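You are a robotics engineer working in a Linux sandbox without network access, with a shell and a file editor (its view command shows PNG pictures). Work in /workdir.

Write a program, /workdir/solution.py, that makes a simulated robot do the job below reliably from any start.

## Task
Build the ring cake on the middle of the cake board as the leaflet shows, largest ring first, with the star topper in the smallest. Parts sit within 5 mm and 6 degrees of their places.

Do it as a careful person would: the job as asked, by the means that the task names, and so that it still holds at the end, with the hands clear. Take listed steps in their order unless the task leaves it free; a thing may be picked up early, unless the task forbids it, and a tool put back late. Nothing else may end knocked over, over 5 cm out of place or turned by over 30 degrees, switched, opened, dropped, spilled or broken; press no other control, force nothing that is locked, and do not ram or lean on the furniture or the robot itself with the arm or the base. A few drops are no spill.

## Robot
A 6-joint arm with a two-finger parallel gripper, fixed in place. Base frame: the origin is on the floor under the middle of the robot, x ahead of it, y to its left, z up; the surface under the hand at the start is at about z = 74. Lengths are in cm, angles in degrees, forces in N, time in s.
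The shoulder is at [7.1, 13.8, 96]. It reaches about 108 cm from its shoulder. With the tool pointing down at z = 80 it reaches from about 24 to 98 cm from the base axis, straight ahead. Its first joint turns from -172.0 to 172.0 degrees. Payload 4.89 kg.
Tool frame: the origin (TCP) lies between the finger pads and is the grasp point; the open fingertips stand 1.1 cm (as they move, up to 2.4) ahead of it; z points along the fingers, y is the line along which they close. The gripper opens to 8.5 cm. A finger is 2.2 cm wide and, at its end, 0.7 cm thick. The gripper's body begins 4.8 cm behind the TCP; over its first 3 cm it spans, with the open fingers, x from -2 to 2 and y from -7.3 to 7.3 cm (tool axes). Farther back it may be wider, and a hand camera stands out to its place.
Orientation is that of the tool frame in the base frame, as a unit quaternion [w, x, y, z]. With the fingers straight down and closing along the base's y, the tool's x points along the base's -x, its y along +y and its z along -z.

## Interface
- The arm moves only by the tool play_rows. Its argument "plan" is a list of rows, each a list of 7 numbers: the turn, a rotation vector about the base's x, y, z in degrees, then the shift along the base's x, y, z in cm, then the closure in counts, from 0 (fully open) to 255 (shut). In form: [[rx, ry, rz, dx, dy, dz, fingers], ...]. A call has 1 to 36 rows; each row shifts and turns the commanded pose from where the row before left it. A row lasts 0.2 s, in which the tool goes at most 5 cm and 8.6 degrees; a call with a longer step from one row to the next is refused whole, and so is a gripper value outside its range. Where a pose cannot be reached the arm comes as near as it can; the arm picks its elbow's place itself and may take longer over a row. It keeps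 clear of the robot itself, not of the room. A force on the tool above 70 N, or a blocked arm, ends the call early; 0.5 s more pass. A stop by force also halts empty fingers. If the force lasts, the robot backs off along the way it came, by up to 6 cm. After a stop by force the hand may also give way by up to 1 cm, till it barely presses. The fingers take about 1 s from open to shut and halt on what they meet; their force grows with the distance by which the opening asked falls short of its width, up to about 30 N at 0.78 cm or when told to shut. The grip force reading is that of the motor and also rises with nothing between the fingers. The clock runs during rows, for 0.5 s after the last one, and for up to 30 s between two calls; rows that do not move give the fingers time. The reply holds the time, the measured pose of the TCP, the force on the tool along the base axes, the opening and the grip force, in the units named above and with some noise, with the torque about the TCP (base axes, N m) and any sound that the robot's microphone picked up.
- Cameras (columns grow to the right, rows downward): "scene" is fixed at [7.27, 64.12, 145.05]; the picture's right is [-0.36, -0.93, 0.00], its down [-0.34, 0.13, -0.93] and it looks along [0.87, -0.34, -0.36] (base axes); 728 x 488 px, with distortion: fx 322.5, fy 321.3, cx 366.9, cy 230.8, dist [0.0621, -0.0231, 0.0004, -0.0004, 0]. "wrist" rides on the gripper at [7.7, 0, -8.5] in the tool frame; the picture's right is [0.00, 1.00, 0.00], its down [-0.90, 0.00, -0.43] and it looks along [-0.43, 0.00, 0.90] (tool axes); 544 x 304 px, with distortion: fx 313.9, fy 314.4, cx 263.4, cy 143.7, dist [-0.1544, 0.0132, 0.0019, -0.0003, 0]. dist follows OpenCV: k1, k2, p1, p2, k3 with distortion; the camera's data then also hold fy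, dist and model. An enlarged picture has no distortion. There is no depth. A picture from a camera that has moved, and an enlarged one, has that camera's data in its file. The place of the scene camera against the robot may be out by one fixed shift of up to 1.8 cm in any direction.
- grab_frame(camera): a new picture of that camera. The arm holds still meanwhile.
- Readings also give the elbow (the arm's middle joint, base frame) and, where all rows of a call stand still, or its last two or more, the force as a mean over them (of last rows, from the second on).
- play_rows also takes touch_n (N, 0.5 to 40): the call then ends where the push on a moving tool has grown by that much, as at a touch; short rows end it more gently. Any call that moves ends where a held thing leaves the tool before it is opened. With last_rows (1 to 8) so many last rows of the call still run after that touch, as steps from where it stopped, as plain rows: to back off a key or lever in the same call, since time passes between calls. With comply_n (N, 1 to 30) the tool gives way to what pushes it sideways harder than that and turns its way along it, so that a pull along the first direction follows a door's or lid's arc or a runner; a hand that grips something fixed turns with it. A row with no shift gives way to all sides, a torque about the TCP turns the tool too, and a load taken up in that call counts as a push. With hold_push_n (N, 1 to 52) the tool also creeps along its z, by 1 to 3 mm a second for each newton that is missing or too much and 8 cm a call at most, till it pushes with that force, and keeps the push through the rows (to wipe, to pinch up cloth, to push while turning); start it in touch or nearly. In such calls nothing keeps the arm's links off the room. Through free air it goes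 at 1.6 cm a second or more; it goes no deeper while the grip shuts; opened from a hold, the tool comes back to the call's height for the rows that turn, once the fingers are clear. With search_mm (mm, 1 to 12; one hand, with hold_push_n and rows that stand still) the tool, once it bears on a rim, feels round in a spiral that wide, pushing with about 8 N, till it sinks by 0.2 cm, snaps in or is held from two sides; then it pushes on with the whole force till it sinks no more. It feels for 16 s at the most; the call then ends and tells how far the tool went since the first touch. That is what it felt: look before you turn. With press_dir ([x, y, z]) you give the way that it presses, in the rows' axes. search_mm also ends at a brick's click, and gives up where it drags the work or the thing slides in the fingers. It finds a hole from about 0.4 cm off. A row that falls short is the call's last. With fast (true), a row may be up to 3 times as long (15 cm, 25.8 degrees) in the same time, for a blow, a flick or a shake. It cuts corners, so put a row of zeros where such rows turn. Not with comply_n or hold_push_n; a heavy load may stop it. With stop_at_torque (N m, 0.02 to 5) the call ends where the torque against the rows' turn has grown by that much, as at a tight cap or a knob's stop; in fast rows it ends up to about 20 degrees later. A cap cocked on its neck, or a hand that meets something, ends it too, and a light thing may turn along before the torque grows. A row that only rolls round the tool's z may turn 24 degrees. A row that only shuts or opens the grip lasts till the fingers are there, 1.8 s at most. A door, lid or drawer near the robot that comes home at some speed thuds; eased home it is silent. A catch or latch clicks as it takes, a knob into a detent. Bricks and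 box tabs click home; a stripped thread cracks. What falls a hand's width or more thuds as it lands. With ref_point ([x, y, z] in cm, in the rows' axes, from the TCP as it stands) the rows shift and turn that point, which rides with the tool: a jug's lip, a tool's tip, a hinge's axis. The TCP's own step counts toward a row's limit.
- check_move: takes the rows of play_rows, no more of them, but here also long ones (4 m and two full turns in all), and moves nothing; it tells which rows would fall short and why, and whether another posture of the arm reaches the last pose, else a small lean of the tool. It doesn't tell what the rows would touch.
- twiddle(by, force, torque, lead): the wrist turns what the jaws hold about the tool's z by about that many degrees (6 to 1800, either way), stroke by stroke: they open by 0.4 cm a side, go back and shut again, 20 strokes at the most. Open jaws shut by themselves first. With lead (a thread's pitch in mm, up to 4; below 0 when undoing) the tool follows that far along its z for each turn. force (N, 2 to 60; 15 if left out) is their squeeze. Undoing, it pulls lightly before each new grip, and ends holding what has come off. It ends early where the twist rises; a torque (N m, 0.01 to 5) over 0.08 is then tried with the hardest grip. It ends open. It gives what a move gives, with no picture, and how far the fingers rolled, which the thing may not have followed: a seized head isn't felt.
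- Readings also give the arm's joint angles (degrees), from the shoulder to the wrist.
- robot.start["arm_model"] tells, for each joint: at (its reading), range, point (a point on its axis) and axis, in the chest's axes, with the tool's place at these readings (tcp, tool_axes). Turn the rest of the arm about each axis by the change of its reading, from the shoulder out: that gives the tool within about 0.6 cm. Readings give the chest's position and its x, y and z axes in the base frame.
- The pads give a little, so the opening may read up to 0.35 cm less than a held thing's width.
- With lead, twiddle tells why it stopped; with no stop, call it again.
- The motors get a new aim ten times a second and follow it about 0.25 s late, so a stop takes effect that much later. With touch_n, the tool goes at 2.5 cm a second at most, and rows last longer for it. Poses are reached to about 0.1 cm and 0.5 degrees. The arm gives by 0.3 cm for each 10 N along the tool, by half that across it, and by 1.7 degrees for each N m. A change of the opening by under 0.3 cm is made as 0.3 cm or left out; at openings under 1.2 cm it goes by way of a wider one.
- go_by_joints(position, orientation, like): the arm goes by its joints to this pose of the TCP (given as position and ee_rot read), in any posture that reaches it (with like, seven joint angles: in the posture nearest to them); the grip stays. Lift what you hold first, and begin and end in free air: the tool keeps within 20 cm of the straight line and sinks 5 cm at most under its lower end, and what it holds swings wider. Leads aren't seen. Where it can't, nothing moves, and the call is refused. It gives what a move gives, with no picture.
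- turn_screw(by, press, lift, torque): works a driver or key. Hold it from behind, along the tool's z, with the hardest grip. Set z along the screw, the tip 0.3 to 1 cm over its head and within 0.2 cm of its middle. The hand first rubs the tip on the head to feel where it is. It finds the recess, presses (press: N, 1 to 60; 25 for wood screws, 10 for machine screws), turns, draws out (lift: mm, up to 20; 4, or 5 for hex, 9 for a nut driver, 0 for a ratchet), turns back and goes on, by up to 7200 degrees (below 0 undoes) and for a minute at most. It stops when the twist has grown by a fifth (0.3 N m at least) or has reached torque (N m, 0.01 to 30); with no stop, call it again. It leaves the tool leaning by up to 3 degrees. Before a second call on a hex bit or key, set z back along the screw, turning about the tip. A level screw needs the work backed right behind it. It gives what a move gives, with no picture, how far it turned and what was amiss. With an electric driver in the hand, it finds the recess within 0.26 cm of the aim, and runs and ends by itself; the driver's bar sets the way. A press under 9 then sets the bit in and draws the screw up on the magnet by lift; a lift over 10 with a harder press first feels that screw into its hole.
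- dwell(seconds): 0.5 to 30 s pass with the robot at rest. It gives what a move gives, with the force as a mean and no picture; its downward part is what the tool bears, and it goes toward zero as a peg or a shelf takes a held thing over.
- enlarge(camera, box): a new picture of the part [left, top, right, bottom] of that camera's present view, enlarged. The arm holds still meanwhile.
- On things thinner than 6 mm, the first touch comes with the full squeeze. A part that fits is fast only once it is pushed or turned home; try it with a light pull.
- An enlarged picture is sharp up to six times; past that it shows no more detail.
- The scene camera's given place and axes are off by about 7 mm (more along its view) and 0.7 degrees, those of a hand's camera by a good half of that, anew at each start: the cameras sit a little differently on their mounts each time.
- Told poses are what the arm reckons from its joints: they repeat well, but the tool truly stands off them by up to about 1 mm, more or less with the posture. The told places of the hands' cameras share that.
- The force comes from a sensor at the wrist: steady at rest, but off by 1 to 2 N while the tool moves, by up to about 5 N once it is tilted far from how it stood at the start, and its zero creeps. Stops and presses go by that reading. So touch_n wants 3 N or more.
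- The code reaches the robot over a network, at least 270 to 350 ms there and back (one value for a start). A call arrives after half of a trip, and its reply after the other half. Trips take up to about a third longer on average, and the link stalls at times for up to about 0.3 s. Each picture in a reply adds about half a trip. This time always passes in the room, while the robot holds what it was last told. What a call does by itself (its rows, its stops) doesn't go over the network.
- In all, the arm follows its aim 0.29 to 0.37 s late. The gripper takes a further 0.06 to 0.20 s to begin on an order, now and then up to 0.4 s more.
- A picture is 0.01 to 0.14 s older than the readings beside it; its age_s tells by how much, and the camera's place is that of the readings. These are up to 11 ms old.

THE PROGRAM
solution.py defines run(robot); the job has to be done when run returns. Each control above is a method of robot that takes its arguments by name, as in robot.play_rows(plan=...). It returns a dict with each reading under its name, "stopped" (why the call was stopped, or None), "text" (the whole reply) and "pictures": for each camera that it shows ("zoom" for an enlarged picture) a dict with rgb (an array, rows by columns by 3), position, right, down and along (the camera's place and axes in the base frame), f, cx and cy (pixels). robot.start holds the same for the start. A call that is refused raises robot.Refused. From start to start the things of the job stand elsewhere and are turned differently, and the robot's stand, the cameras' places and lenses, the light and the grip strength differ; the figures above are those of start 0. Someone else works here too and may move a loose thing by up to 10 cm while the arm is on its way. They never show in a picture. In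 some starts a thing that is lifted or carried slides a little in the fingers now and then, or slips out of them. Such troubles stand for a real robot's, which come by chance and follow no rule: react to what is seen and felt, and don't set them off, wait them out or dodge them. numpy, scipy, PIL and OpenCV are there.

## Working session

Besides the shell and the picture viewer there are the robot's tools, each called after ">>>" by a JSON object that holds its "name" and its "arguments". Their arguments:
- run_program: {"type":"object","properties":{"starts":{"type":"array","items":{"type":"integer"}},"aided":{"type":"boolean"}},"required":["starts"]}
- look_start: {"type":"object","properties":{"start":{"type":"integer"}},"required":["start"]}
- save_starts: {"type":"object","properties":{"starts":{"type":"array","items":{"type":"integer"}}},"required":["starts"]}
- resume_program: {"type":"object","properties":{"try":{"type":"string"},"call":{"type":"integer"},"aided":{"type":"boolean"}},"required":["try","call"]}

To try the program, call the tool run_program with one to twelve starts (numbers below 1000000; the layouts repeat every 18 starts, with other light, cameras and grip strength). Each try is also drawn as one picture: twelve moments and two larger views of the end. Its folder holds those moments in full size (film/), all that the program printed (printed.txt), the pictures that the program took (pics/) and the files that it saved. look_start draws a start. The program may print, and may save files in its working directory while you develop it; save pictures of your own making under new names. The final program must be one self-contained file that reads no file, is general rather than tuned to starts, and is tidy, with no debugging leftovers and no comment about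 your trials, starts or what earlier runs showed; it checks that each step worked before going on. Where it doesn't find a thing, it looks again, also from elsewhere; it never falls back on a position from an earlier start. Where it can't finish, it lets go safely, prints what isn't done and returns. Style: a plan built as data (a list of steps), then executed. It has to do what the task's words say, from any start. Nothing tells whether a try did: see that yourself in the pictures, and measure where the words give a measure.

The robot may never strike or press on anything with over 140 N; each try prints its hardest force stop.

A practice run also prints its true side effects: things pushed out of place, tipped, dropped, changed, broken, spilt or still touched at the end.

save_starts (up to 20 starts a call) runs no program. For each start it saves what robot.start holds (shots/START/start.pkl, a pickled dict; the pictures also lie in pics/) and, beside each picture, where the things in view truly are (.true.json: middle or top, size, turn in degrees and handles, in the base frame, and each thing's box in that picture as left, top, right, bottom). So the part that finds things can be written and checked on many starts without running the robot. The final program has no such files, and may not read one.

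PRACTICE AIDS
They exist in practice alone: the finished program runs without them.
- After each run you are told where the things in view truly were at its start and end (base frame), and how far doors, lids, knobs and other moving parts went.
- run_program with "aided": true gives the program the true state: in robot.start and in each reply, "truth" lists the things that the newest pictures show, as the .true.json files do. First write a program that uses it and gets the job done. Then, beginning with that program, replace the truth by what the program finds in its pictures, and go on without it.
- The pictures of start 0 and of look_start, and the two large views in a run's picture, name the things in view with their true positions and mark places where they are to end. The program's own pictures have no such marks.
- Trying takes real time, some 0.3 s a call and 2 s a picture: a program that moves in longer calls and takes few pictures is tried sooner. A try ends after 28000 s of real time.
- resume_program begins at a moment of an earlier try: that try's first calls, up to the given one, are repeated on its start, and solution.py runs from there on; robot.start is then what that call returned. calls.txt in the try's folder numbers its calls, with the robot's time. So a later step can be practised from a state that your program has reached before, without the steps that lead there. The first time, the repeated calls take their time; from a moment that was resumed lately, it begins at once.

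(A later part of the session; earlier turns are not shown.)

View /workdir/pics/ov0.png

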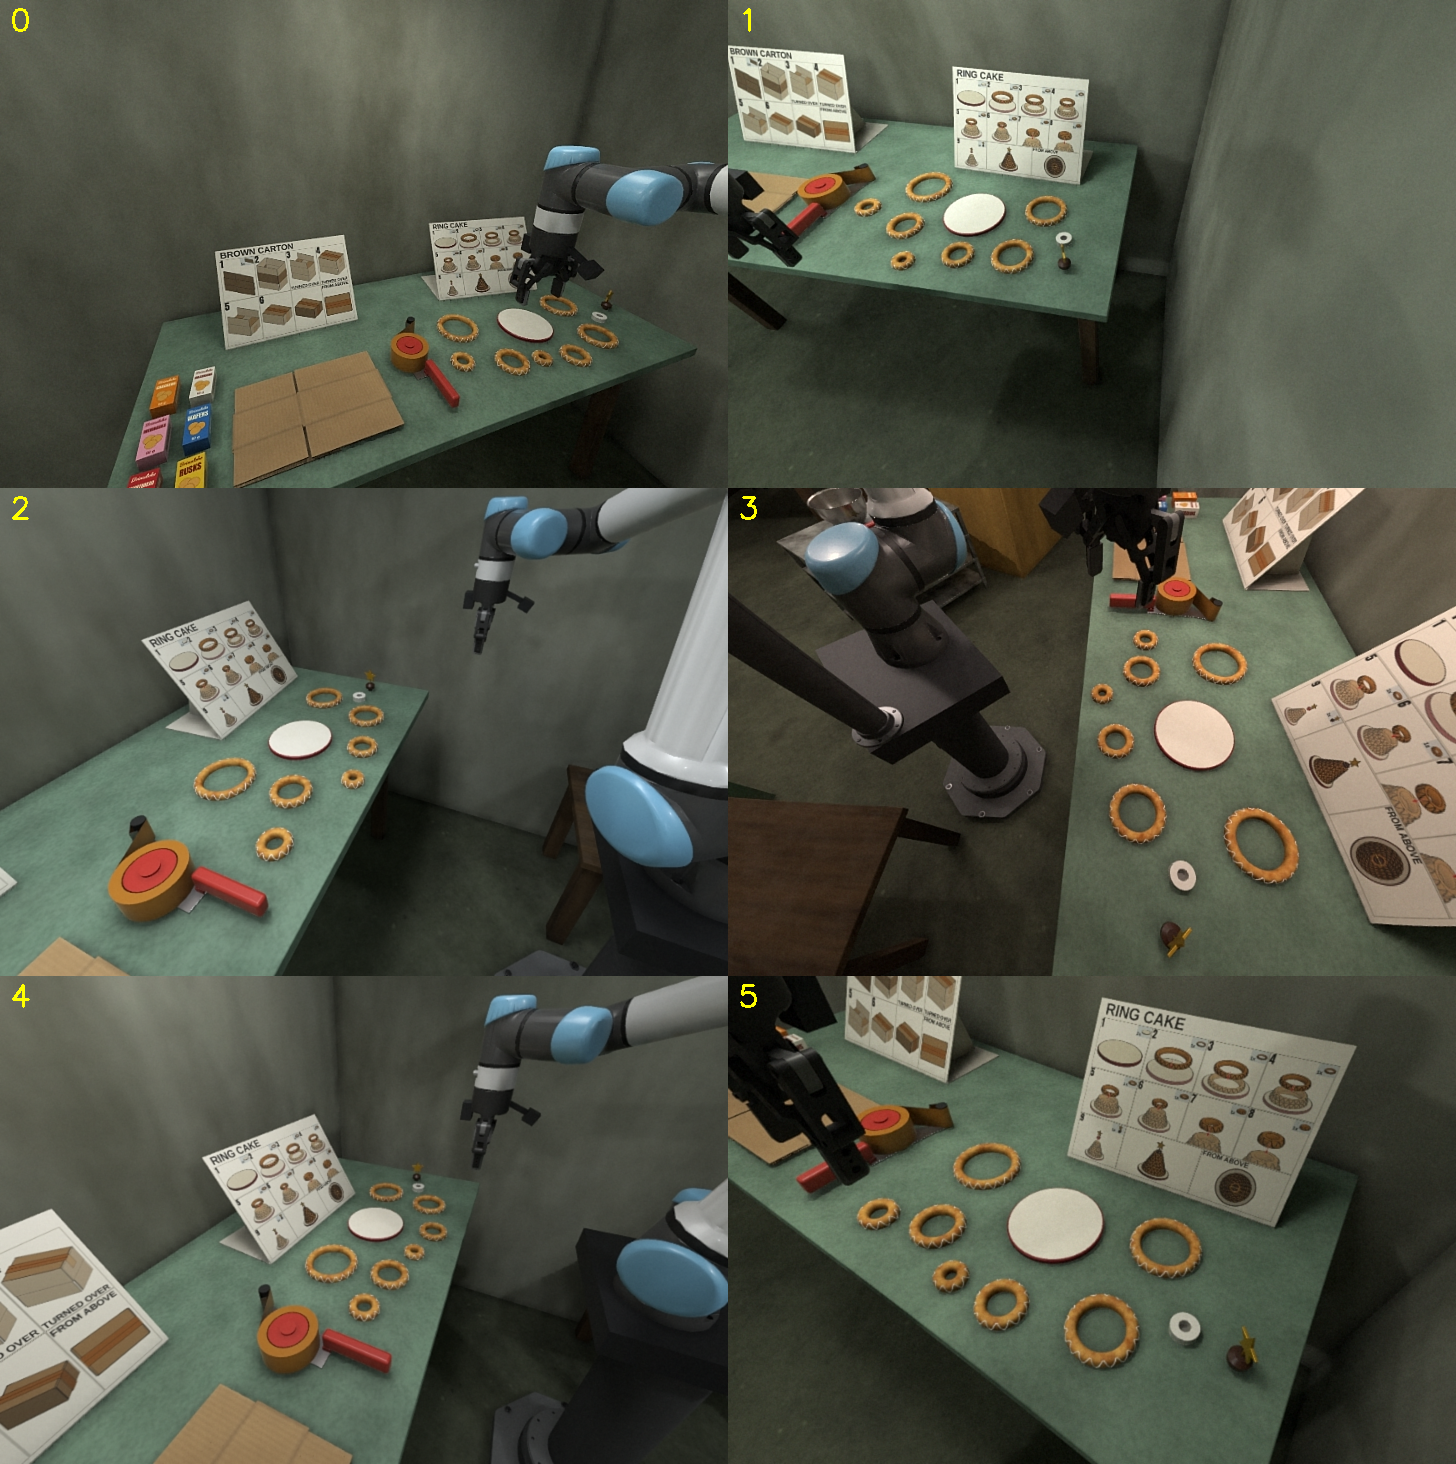

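View /workdir/pics/ov1.png

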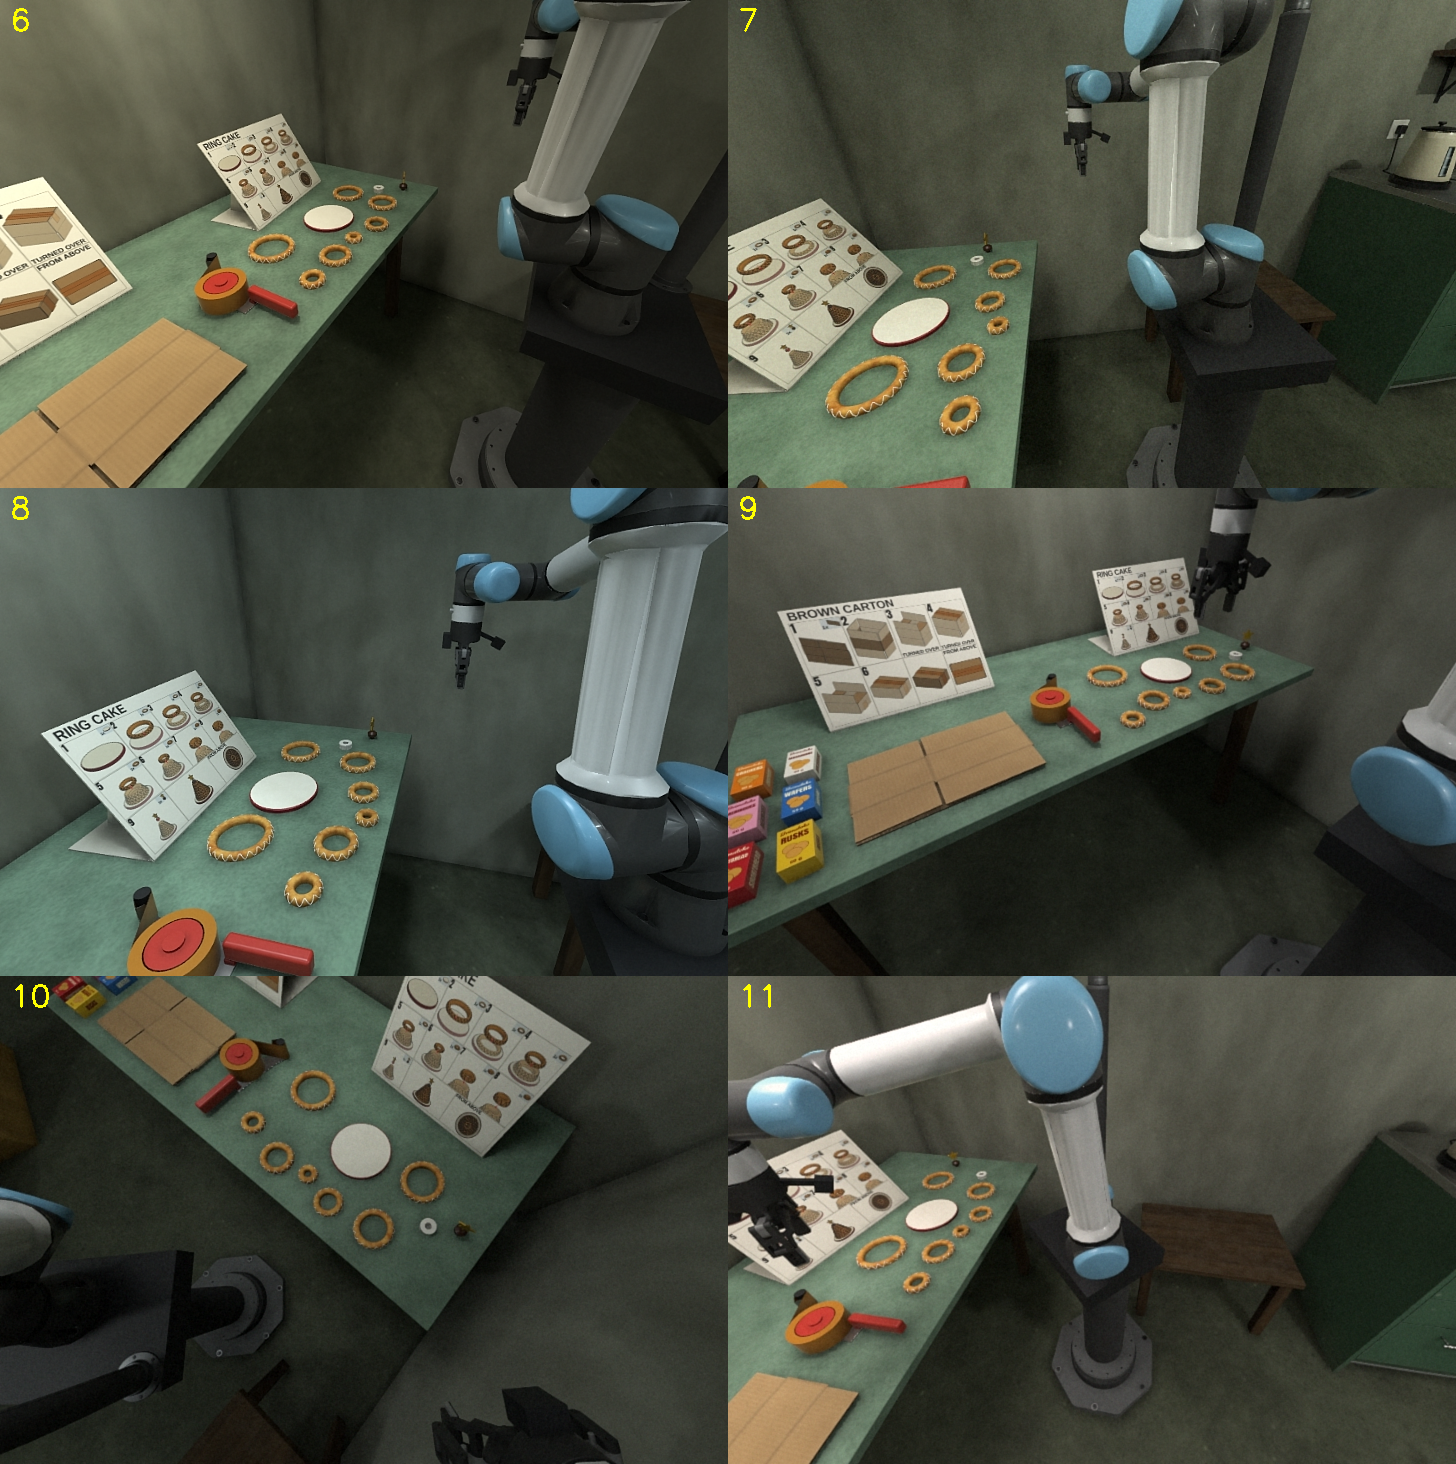

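View /workdir/pics/ov2.png

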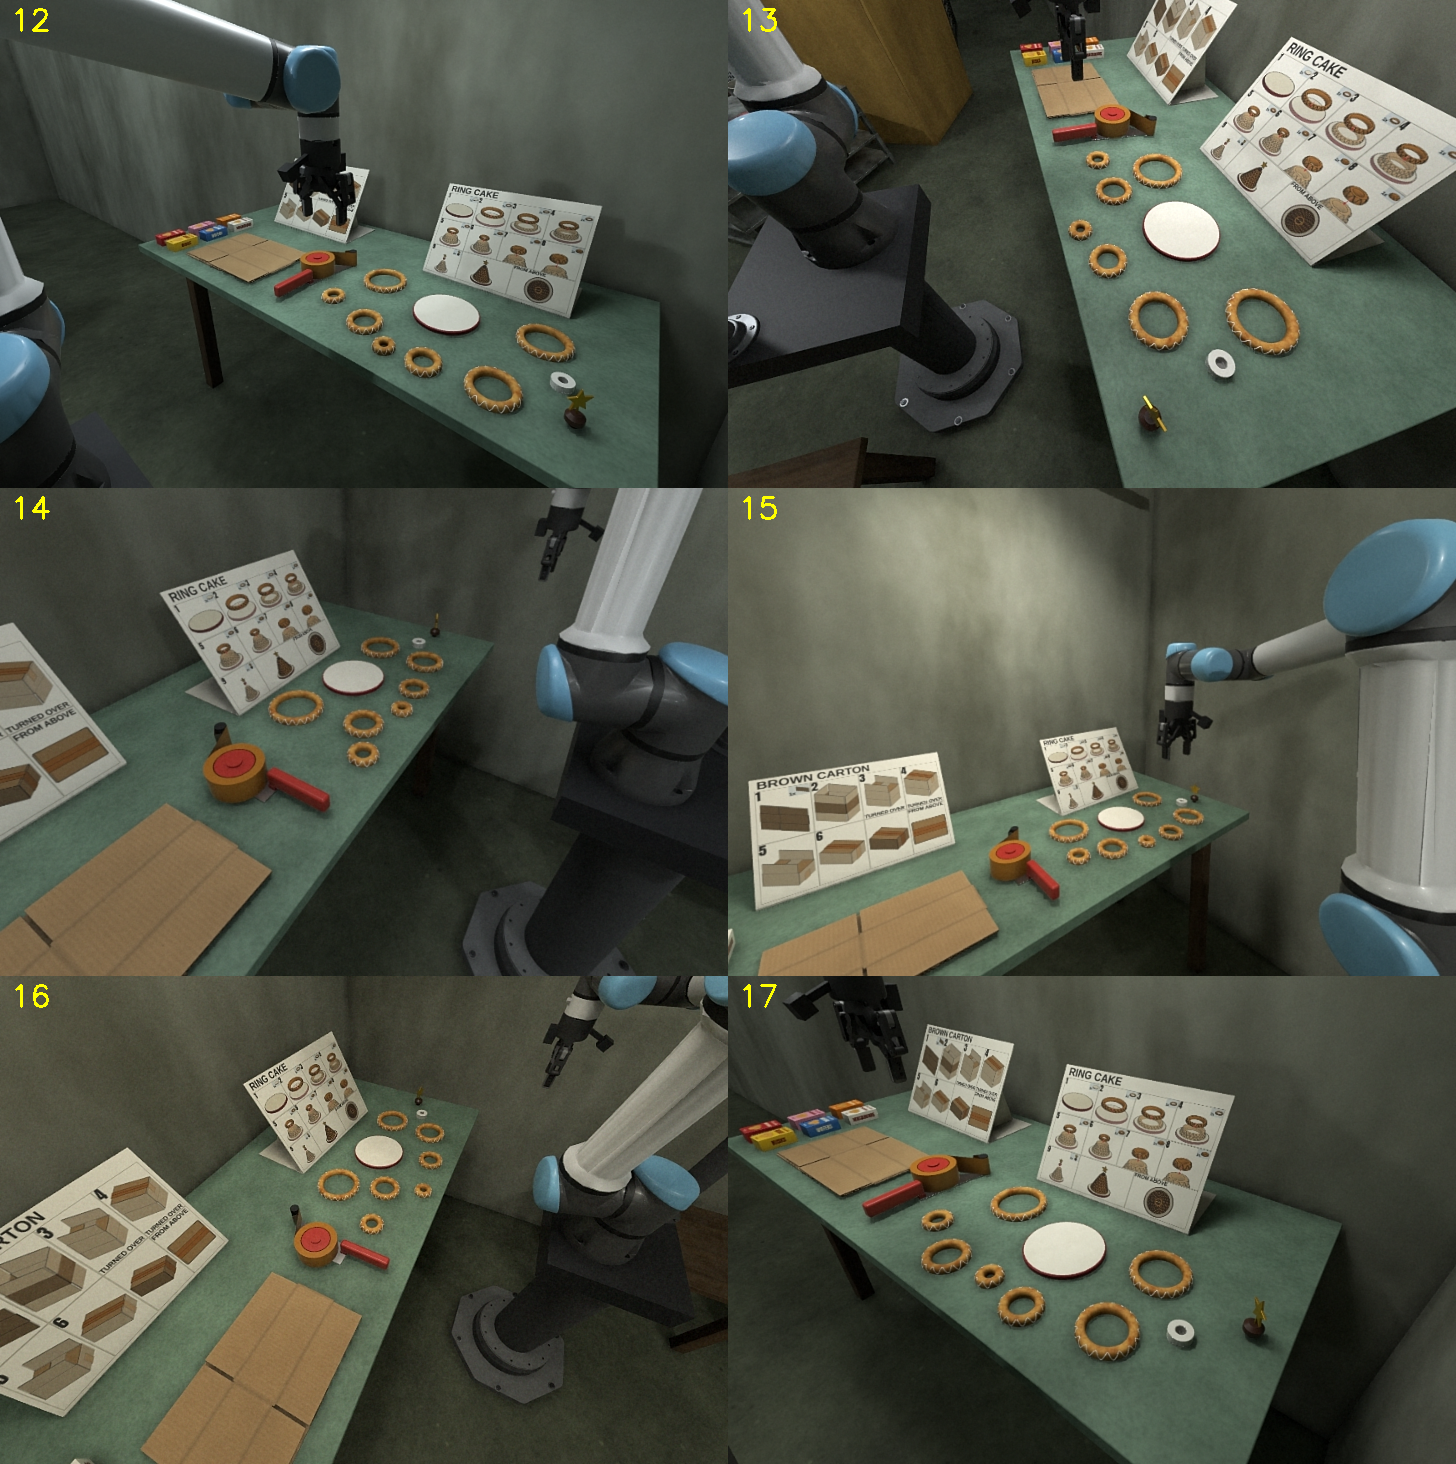

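```bash
cd /workdir; cat > solution.py <<'E'
import numpy as np
def run(robot):
    for box in ([330,10,640,260],[335,100,490,215],[420,140,600,260],[430,320,560,410],[320,300,440,400],[190,270,320,370],[290,200,420,300]):
        r=robot.enlarge(camera='scene',box=box)
        p=r['pictures']
        print(list(p), {k:(v.shape if k=='rgb' else v) for k,v in p['zoom'].items()})
    print(r['text'])
    r=robot.enlarge(camera='wrist',box=[100,50,300,200])
    print({k:(v.shape if k=='rgb' else v) for k,v in r['pictures']['zoom'].items()})
    r=robot.play_rows(plan=[[0,0,0,1,0,0,0]])
    print(r['text'], list(r['pictures']), list(r))
    r=robot.check_move(plan=[[0,0,0,50,0,-30,0]])
    print(r)
    print([x for x in dir(robot)])
E
```

```text
(no output)
```

>>> {"name": "run_program", "arguments": {"starts": [5]}}

```text
start 5: the program ran to its end; ended at 6 s after 10 calls; force stops 0; side effects: none; picture: runs/003_start5/film.png
truly, at the start (base frame, cm): cake board middle [75.0, -18.0, 74.6], turned -90.0 degrees; almond ring middle [79.4, 2.8, 74.7], turned -8.0 degrees; almond ring middle [81.2, -36.4, 74.7], turned 40.0 degrees; almond ring middle [63.0, -35.5, 74.7], turned 62.0 degrees; almond ring middle [63.0, -1.5, 74.7], turned 93.0 degrees; almond ring middle [58.0, -21.0, 74.7], turned 124.0 degrees; almond ring middle [59.2, 9.2, 74.7], turned 136.0 degrees; almond ring middle [57.2, -11.2, 74.7], turned -167.0 degrees; star topper middle [69.3, -53.0, 78.0], turned 38.0 degrees
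truly, at the end (base frame, cm): cake board middle [75.0, -18.0, 74.6], turned -90.0 degrees; almond ring middle [79.4, 2.8, 74.7], turned -8.0 degrees; almond ring middle [81.2, -36.4, 74.7], turned 40.0 degrees; almond ring middle [63.0, -35.5, 74.7], turned 62.0 degrees; almond ring middle [63.0, -1.5, 74.7], turned 93.0 degrees; almond ring middle [58.0, -21.0, 74.7], turned 124.0 degrees; almond ring middle [59.2, 9.2, 74.7], turned 136.0 degrees; almond ring middle [57.2, -11.2, 74.7], turned -167.0 degrees; star topper middle [69.3, -53.0, 78.0], turned 38.0 degrees
340.3, 'age_s': 0.037, 'rgb': (485, 728, 3)}
['zoom'] {'position': array([ 41.49, -49.02, 128.09]), 'right': array([ 0.5484, -0.8362,  0.    ]), 'down': array([-0.6114, -0.4009, -0.6823]), 'along': array([ 0.5706,  0.3741, -0.7311]), 'f': 1886.3, 'cx': 902.5, 'cy': -189.3, 'age_s': 0.025, 'rgb': (485, 728, 3)}
['zoom'] {'position': array([ 41.49, -49.02, 128.09]), 'right': array([ 0.5484, -0.8362,  0.    ]), 'down': array([-0.6114, -0.4009, -0.6823]), 'along': array([ 0.5706,  0.3741, -0.7311]), 'f': 1875.4, 'cx': 421.1, 'cy': 149.7, 'age_s': 0.044, 'rgb': (485, 728, 3)}
4.84 times; it has an f, cx and cy of its own
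{'position': array([ 42.41, -15.38, 115.27]), 'right': array([-0.0012,  1.    , -0.0021]), 'down': array([0.9018, 0.002 , 0.4323]), 'along': array([ 0.4323, -0.0014, -0.9018]), 'f': 607.0, 'cx': 404.2, 'cy': 193.1, 'age_s': 0.036, 'rgb': (307, 544, 3)}
clock: 5.2
position: [51.16, -15.42, 106.83]
ee_rot: [0.001, -0.001, 1.0, -0.001]
ft_force: [-0.1, 0.2, -0.7]
wrist_torque: [-0.03, -0.02, -0.03]
opening: 8.53
grasp_force: 0.1
joint angles: [-35.2, -3.7, 0.0, 104.6, 101.0, 90.0, -35.2]
elbow: [4.1, 2.21, 138.4]
joints allow a turn about the tool's z of: [210.0, -140.0]
chest position: [0.0, 0.01, 96.0]
chest axes: [[1.0, 0.0, 0.0], [0.0, 1.0, 0.0], [0.0, 0.0, 1.0]] [] ['stopped', 'text', 'clock', 'position', 'ee_rot', 'ft_force', 'wrist_torque', 'opening', 'grasp_force', 'joint angles', 'elbow', "joints allow a turn about the tool's z of", 'chest position', 'chest axes', 'pictures']
{'stopped': None, 'text': 'would fall short: row 1 (row 1: joint 3 at its end (1 is at the shoulder); short by 4.6 cm and 0.0 degrees; no clear posture reaches the last pose from here; it does with the tool turned by [0.0, -30.0, 0.0] degrees about the base axes)', 'would fall short': 'row 1 (row 1: joint 3 at its end (1 is at the shoulder); short by 4.6 cm and 0.0 degrees; no clear posture reaches the last pose from here; it does with the tool turned by [0.0, -30.0, 0.0] degrees about the base axes)', 'pictures': {}}
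['Refused', '__class__', '__delattr__', '__dict__', '__dir__', '__doc__', '__eq__', '__firstlineno__', '__format__', '__ge__', '__getattr__', '__getattribute__', '__getstate__', '__gt__', '__hash__', '__init__', '__init_subclass__', '__le__', '__lt__', '__module__', '__ne__', '__new__', '__reduce__', '__reduce_ex__', '__repr__', '__setattr__', '__sizeof__', '__static_attributes__', '__str__', '__subclasshook__', '__weakref__', '_answer', '_n', 'start']
```

```bash
cd /workdir; ls runs/003_start5 runs/003_start5/pics; cat runs/003_start5/calls.txt
```

```text
runs/003_start5:
calls.txt
film
film.png
pics
printed.txt
solution.py

runs/003_start5/pics:
000_scene.json
000_scene.png
000_wrist.json
000_wrist.png
001_zoom.json
001_zoom.png
002_zoom.json
002_zoom.png
003_zoom.json
003_zoom.png
004_zoom.json
004_zoom.png
005_zoom.json
005_zoom.png
006_zoom.json
006_zoom.png
007_zoom.json
007_zoom.png
008_zoom.json
008_zoom.png
1 0.2 s enlarge
2 0.7 s enlarge
3 1.2 s enlarge
4 1.7 s enlarge
5 2.2 s enlarge
6 2.8 s enlarge
7 3.3 s enlarge
8 3.8 s enlarge
9 5.2 s play_rows
10 5.5 s check_move
```

View /workdir/runs/003_start5/pics/001_zoom.png

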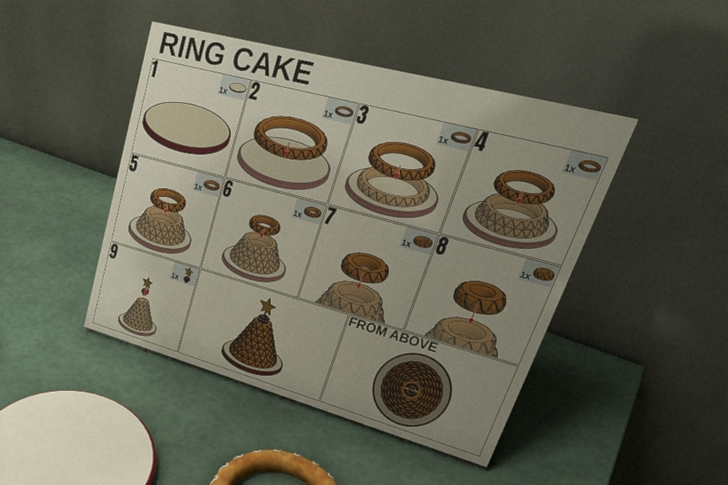

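View /workdir/runs/003_start5/pics/002_zoom.png

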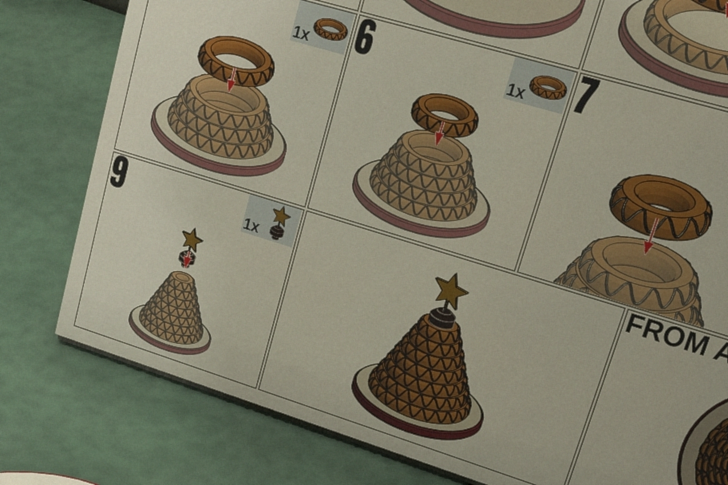

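View /workdir/runs/003_start5/pics/003_zoom.png

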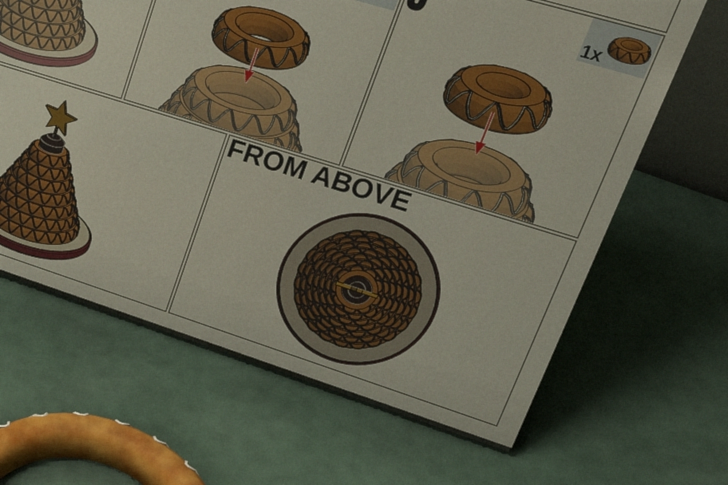

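View /workdir/runs/003_start5/pics/004_zoom.png

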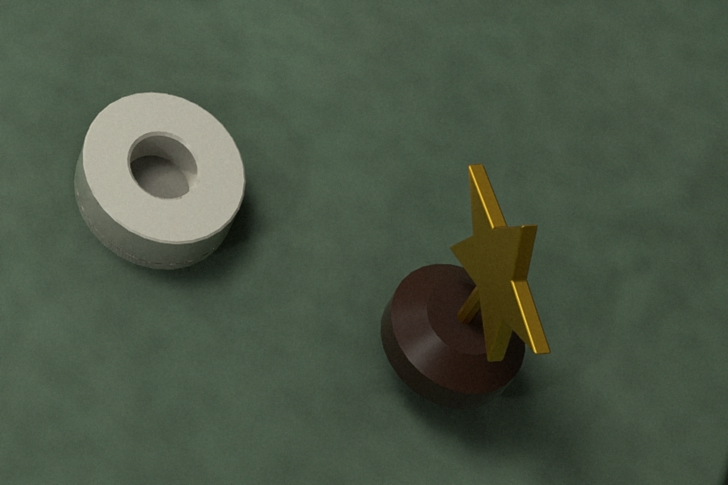

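View /workdir/runs/003_start5/pics/006_zoom.png

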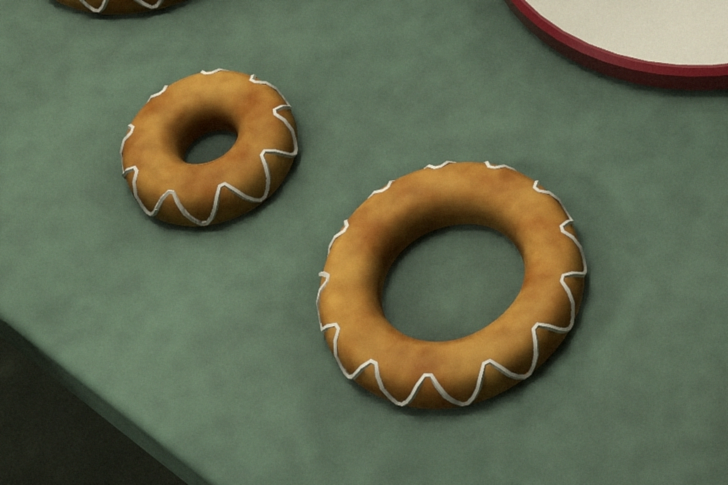

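View /workdir/runs/003_start5/film.png

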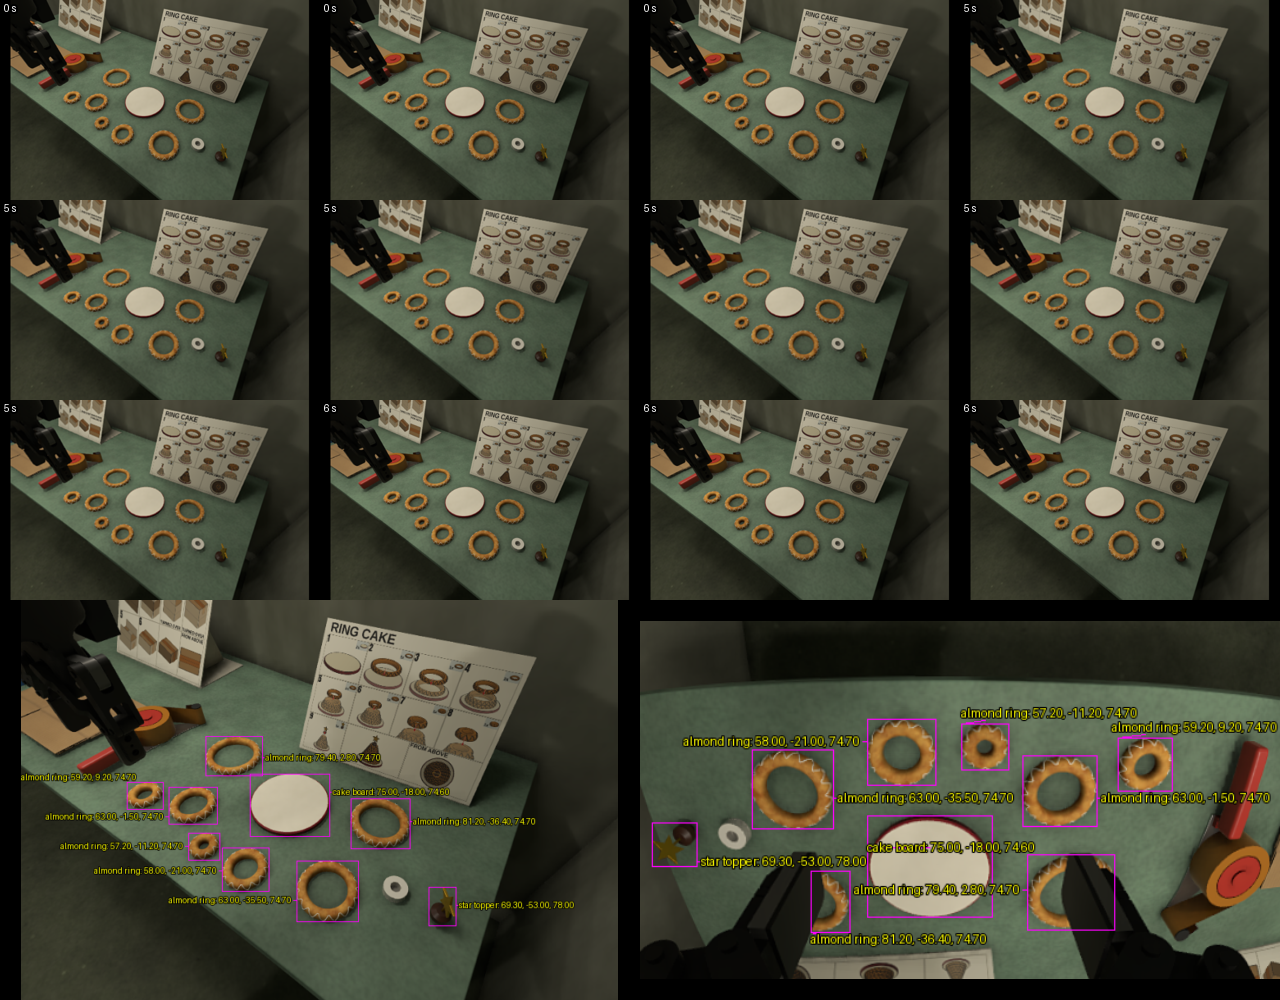

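```bash
cd /workdir; mkdir -p dev; cat > dev/base.py <<'E'
import numpy as np, pickle
from scipy.spatial.transform import Rotation as Rot
def down(yaw):
    return Rot.from_euler('z',yaw,degrees=True)*Rot.from_quat([0,1,0,0])
class A:
    def __init__(s,robot):
        s.r=robot; s.last=robot.start; s.g=0; s.log=[]
    @property
    def p(s): return np.array(s.last['position'])
    @property
    def R(s):
        w,x,y,z=s.last['ee_rot']; return Rot.from_quat([x,y,z,w])
    def go(s,p,R=None,step=4.0,g=None,**k):
        R=R or s.R
        if g is not None: s.g=g
        d=np.array(p)-s.p; rv=(R*s.R.inv()).as_rotvec(degrees=True)
        n=int(max(1,np.ceil(np.linalg.norm(d)/step),np.ceil(np.linalg.norm(rv)/8)))
        rows=[[*(rv/n),*(d/n),s.g]]*n
        for i in range(0,n,36):
            s.last=s.r.play_rows(plan=[[float(v) for v in r] for r in rows[i:i+36]],**k)
        s.show('go %s'%np.round(p,2))
    def grip(s,g,n=1):
        s.g=g; s.last=s.r.play_rows(plan=[[0,0,0,0,0,0,g]]*n); s.show('grip %s'%g)
    def show(s,t):
        l=s.last; print(t,'| t',l['clock'],l['position'],l['ee_rot'],'F',l['ft_force'],l['wrist_torque'],'op',l['opening'],l['grasp_force'],l['stopped'], [k for k in l if k not in s.r.start and not k.startswith('joints al')])
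    def pic(s,cam='wrist',box=None,tag=''):
        r=s.r.grab_frame(camera=cam) if box is None else s.r.enlarge(camera=cam,box=box)
        s.log.append((tag,r,s.last)); return r
    def save(s): pickle.dump(s.log,open('log.pkl','wb'))
E
cat dev/base.py > solution.py; cat >> solution.py <<'E'
def run(robot):
    a=A(robot)
    T=robot.start['truth']; print(type(T), T if isinstance(T,dict) else T[:3])
    a.go([70,-45,100],down(0))
    a.go([70,-45,100],down(0))
    a.go([55,-45,85],down(0))
    for g in (0,30,60,90,120,150,180,200,220,255):
        a.grip(g)
    for g in (0,60,120,180,220,255):
        a.go([57,-48,79]); a.grip(g)
        a.go([57,-48,74.5],step=0.2,touch_n=3)
    a.go([57,-48,90])
    r=a.pic(); print(r['text'],list(r))
    a.grip(140)
    a.go([63,-35.5+4.35,82],down(0))
    a.pic()
    a.go([63,-35.5+4.35,76.7],step=1)
    a.pic()
    for g in (170,180,190,200,210,220):
        a.grip(g,2)
    a.pic()
    a.go([63,-35.5+4.35,82],step=1)
    r=a.pic(); print(r['truth'])
    a.go([63,-35.5+4.35,76.7],step=1)
    a.grip(150)
    a.go([63,-35.5+4.35,90],step=2)
    r=a.pic(); print(r['truth'])
    a.save()
E
```

```text
(no output)
```

>>> {"name": "run_program", "arguments": {"starts": [5], "aided": true}}

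```text
start 5: the program ran to its end; ended at 92 s after 51 calls; force stops 0; side effects: none; picture: runs/004_start5/film.png
truly, at the start (base frame, cm): cake board middle [75.0, -18.0, 74.6], turned -90.0 degrees; almond ring middle [79.4, 2.8, 74.7], turned -8.0 degrees; almond ring middle [81.2, -36.4, 74.7], turned 40.0 degrees; almond ring middle [63.0, -35.5, 74.7], turned 62.0 degrees; almond ring middle [63.0, -1.5, 74.7], turned 93.0 degrees; almond ring middle [58.0, -21.0, 74.7], turned 124.0 degrees; almond ring middle [59.2, 9.2, 74.7], turned 136.0 degrees; almond ring middle [57.2, -11.2, 74.7], turned -167.0 degrees; star topper middle [69.3, -53.0, 78.0], turned 38.0 degrees
truly, at the end (base frame, cm): cake board middle [75.0, -18.0, 74.6], turned -90.0 degrees; almond ring middle [79.4, 2.8, 74.7], turned -8.0 degrees; almond ring middle [81.2, -36.4, 74.7], turned 40.0 degrees; almond ring middle [63.0, -35.5, 74.7], turned 61.0 degrees; almond ring middle [63.0, -1.5, 74.7], turned 93.0 degrees; almond ring middle [58.0, -21.0, 74.7], turned 124.0 degrees; almond ring middle [57.2, -11.2, 74.7], turned -167.0 degrees; star topper middle [69.3, -53.0, 78.0], turned 38.0 degrees; topper rest middle [69.5, -45.2, 74.8], turned 0.0 degrees; leaflet middle [103.1, -28.3, 87.3], turned -84.0 degrees
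], 'yaw': 136.0, 'tilt': 0, 'foot_top_z': [74.0, 75.5]}, {'name': 'almond ring', 'centre': [57.2, -11.2, 74.7], 'size': [5.4, 5.4, 1.5], 'yaw': -167.0, 'tilt': 0, 'foot_top_z': [74.0, 75.5]}, {'name': 'star topper', 'centre': [69.3, -53.0, 78.0], 'size': [4.6, 3.2, 8.0], 'yaw': 38.0, 'tilt': 0, 'foot_top_z': [74.0, 82.0]}, {'name': 'topper rest', 'centre': [69.5, -45.2, 74.8], 'size': [4.2, 4.2, 1.6], 'yaw': 0.0, 'tilt': 0, 'foot_top_z': [74.0, 75.6]}, {'name': 'leaflet', 'centre': [103.1, -28.3, 87.3], 'size': [42.0, 19.3, 26.5], 'yaw': -84.0, 'tilt': 0, 'foot_top_z': [74.0, 100.5]}]
go [ 63.   -31.15  76.7 ] | t 87.1 [63.03, -31.15, 76.79] [-0.002, -0.003, 1.0, -0.003] F [-0.7, 1.3, 2.0] [-0.08, 0.02, 0.0] op 1.84 11.4 None []
grip 150 | t 88.8 [63.06, -31.15, 76.71] [-0.002, -0.003, 1.0, -0.002] F [0.4, 0.3, -0.3] [-0.05, 0.06, -0.01] op 3.47 0.1 None ['mean force']
go [ 63.   -31.15  90.  ] | t 91.2 [63.03, -31.14, 90.08] [-0.001, -0.003, 1.0, -0.002] F [0.2, 0.4, -0.6] [-0.09, 0.03, 0.0] op 3.47 0.1 None []
[{'name': 'cake board', 'centre': [75.0, -18.0, 74.6], 'size': [17.0, 17.0, 1.2], 'yaw': -90.0, 'tilt': 0, 'foot_top_z': [74.0, 75.2]}, {'name': 'almond ring', 'centre': [79.4, 2.8, 74.7], 'size': [13.2, 13.2, 1.5], 'yaw': -8.0, 'tilt': 0, 'foot_top_z': [74.0, 75.5]}, {'name': 'almond ring', 'centre': [81.2, -36.4, 74.7], 'size': [11.9, 11.9, 1.5], 'yaw': 40.0, 'tilt': 0, 'foot_top_z': [74.0, 75.5]}, {'name': 'almond ring', 'centre': [63.0, -35.5, 74.7], 'size': [10.6, 10.6, 1.5], 'yaw': 61.0, 'tilt': 0, 'foot_top_z': [74.0, 75.5]}, {'name': 'almond ring', 'centre': [63.0, -1.5, 74.7], 'size': [9.3, 9.3, 1.5], 'yaw': 93.0, 'tilt': 0, 'foot_top_z': [74.0, 75.5]}, {'name': 'almond ring', 'centre': [58.0, -21.0, 74.7], 'size': [8.0, 8.0, 1.5], 'yaw': 124.0, 'tilt':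 0, 'foot_top_z': [74.0, 75.5]}, {'name': 'almond ring', 'centre': [59.2, 9.2, 74.7], 'size': [6.7, 6.7, 1.5], 'yaw': 136.0, 'tilt': 0, 'foot_top_z': [74.0, 75.5]}, {'name': 'almond ring', 'centre': [57.2, -11.2, 74.7], 'size': [5.4, 5.4, 1.5], 'yaw': -167.0, 'tilt': 0, 'foot_top_z': [74.0, 75.5]}, {'name': 'star topper', 'centre': [69.3, -53.0, 78.0], 'size': [4.6, 3.2, 8.0], 'yaw': 38.0, 'tilt': 0, 'foot_top_z': [74.0, 82.0]}, {'name': 'topper rest', 'centre': [69.5, -45.2, 74.8], 'size': [4.2, 4.2, 1.6], 'yaw': 0.0, 'tilt': 0, 'foot_top_z': [74.0, 75.6]}, {'name': 'leaflet', 'centre': [103.1, -28.3, 87.3], 'size': [42.0, 19.3, 26.5], 'yaw': -84.0, 'tilt': 0, 'foot_top_z': [74.0, 100.5]}]
```

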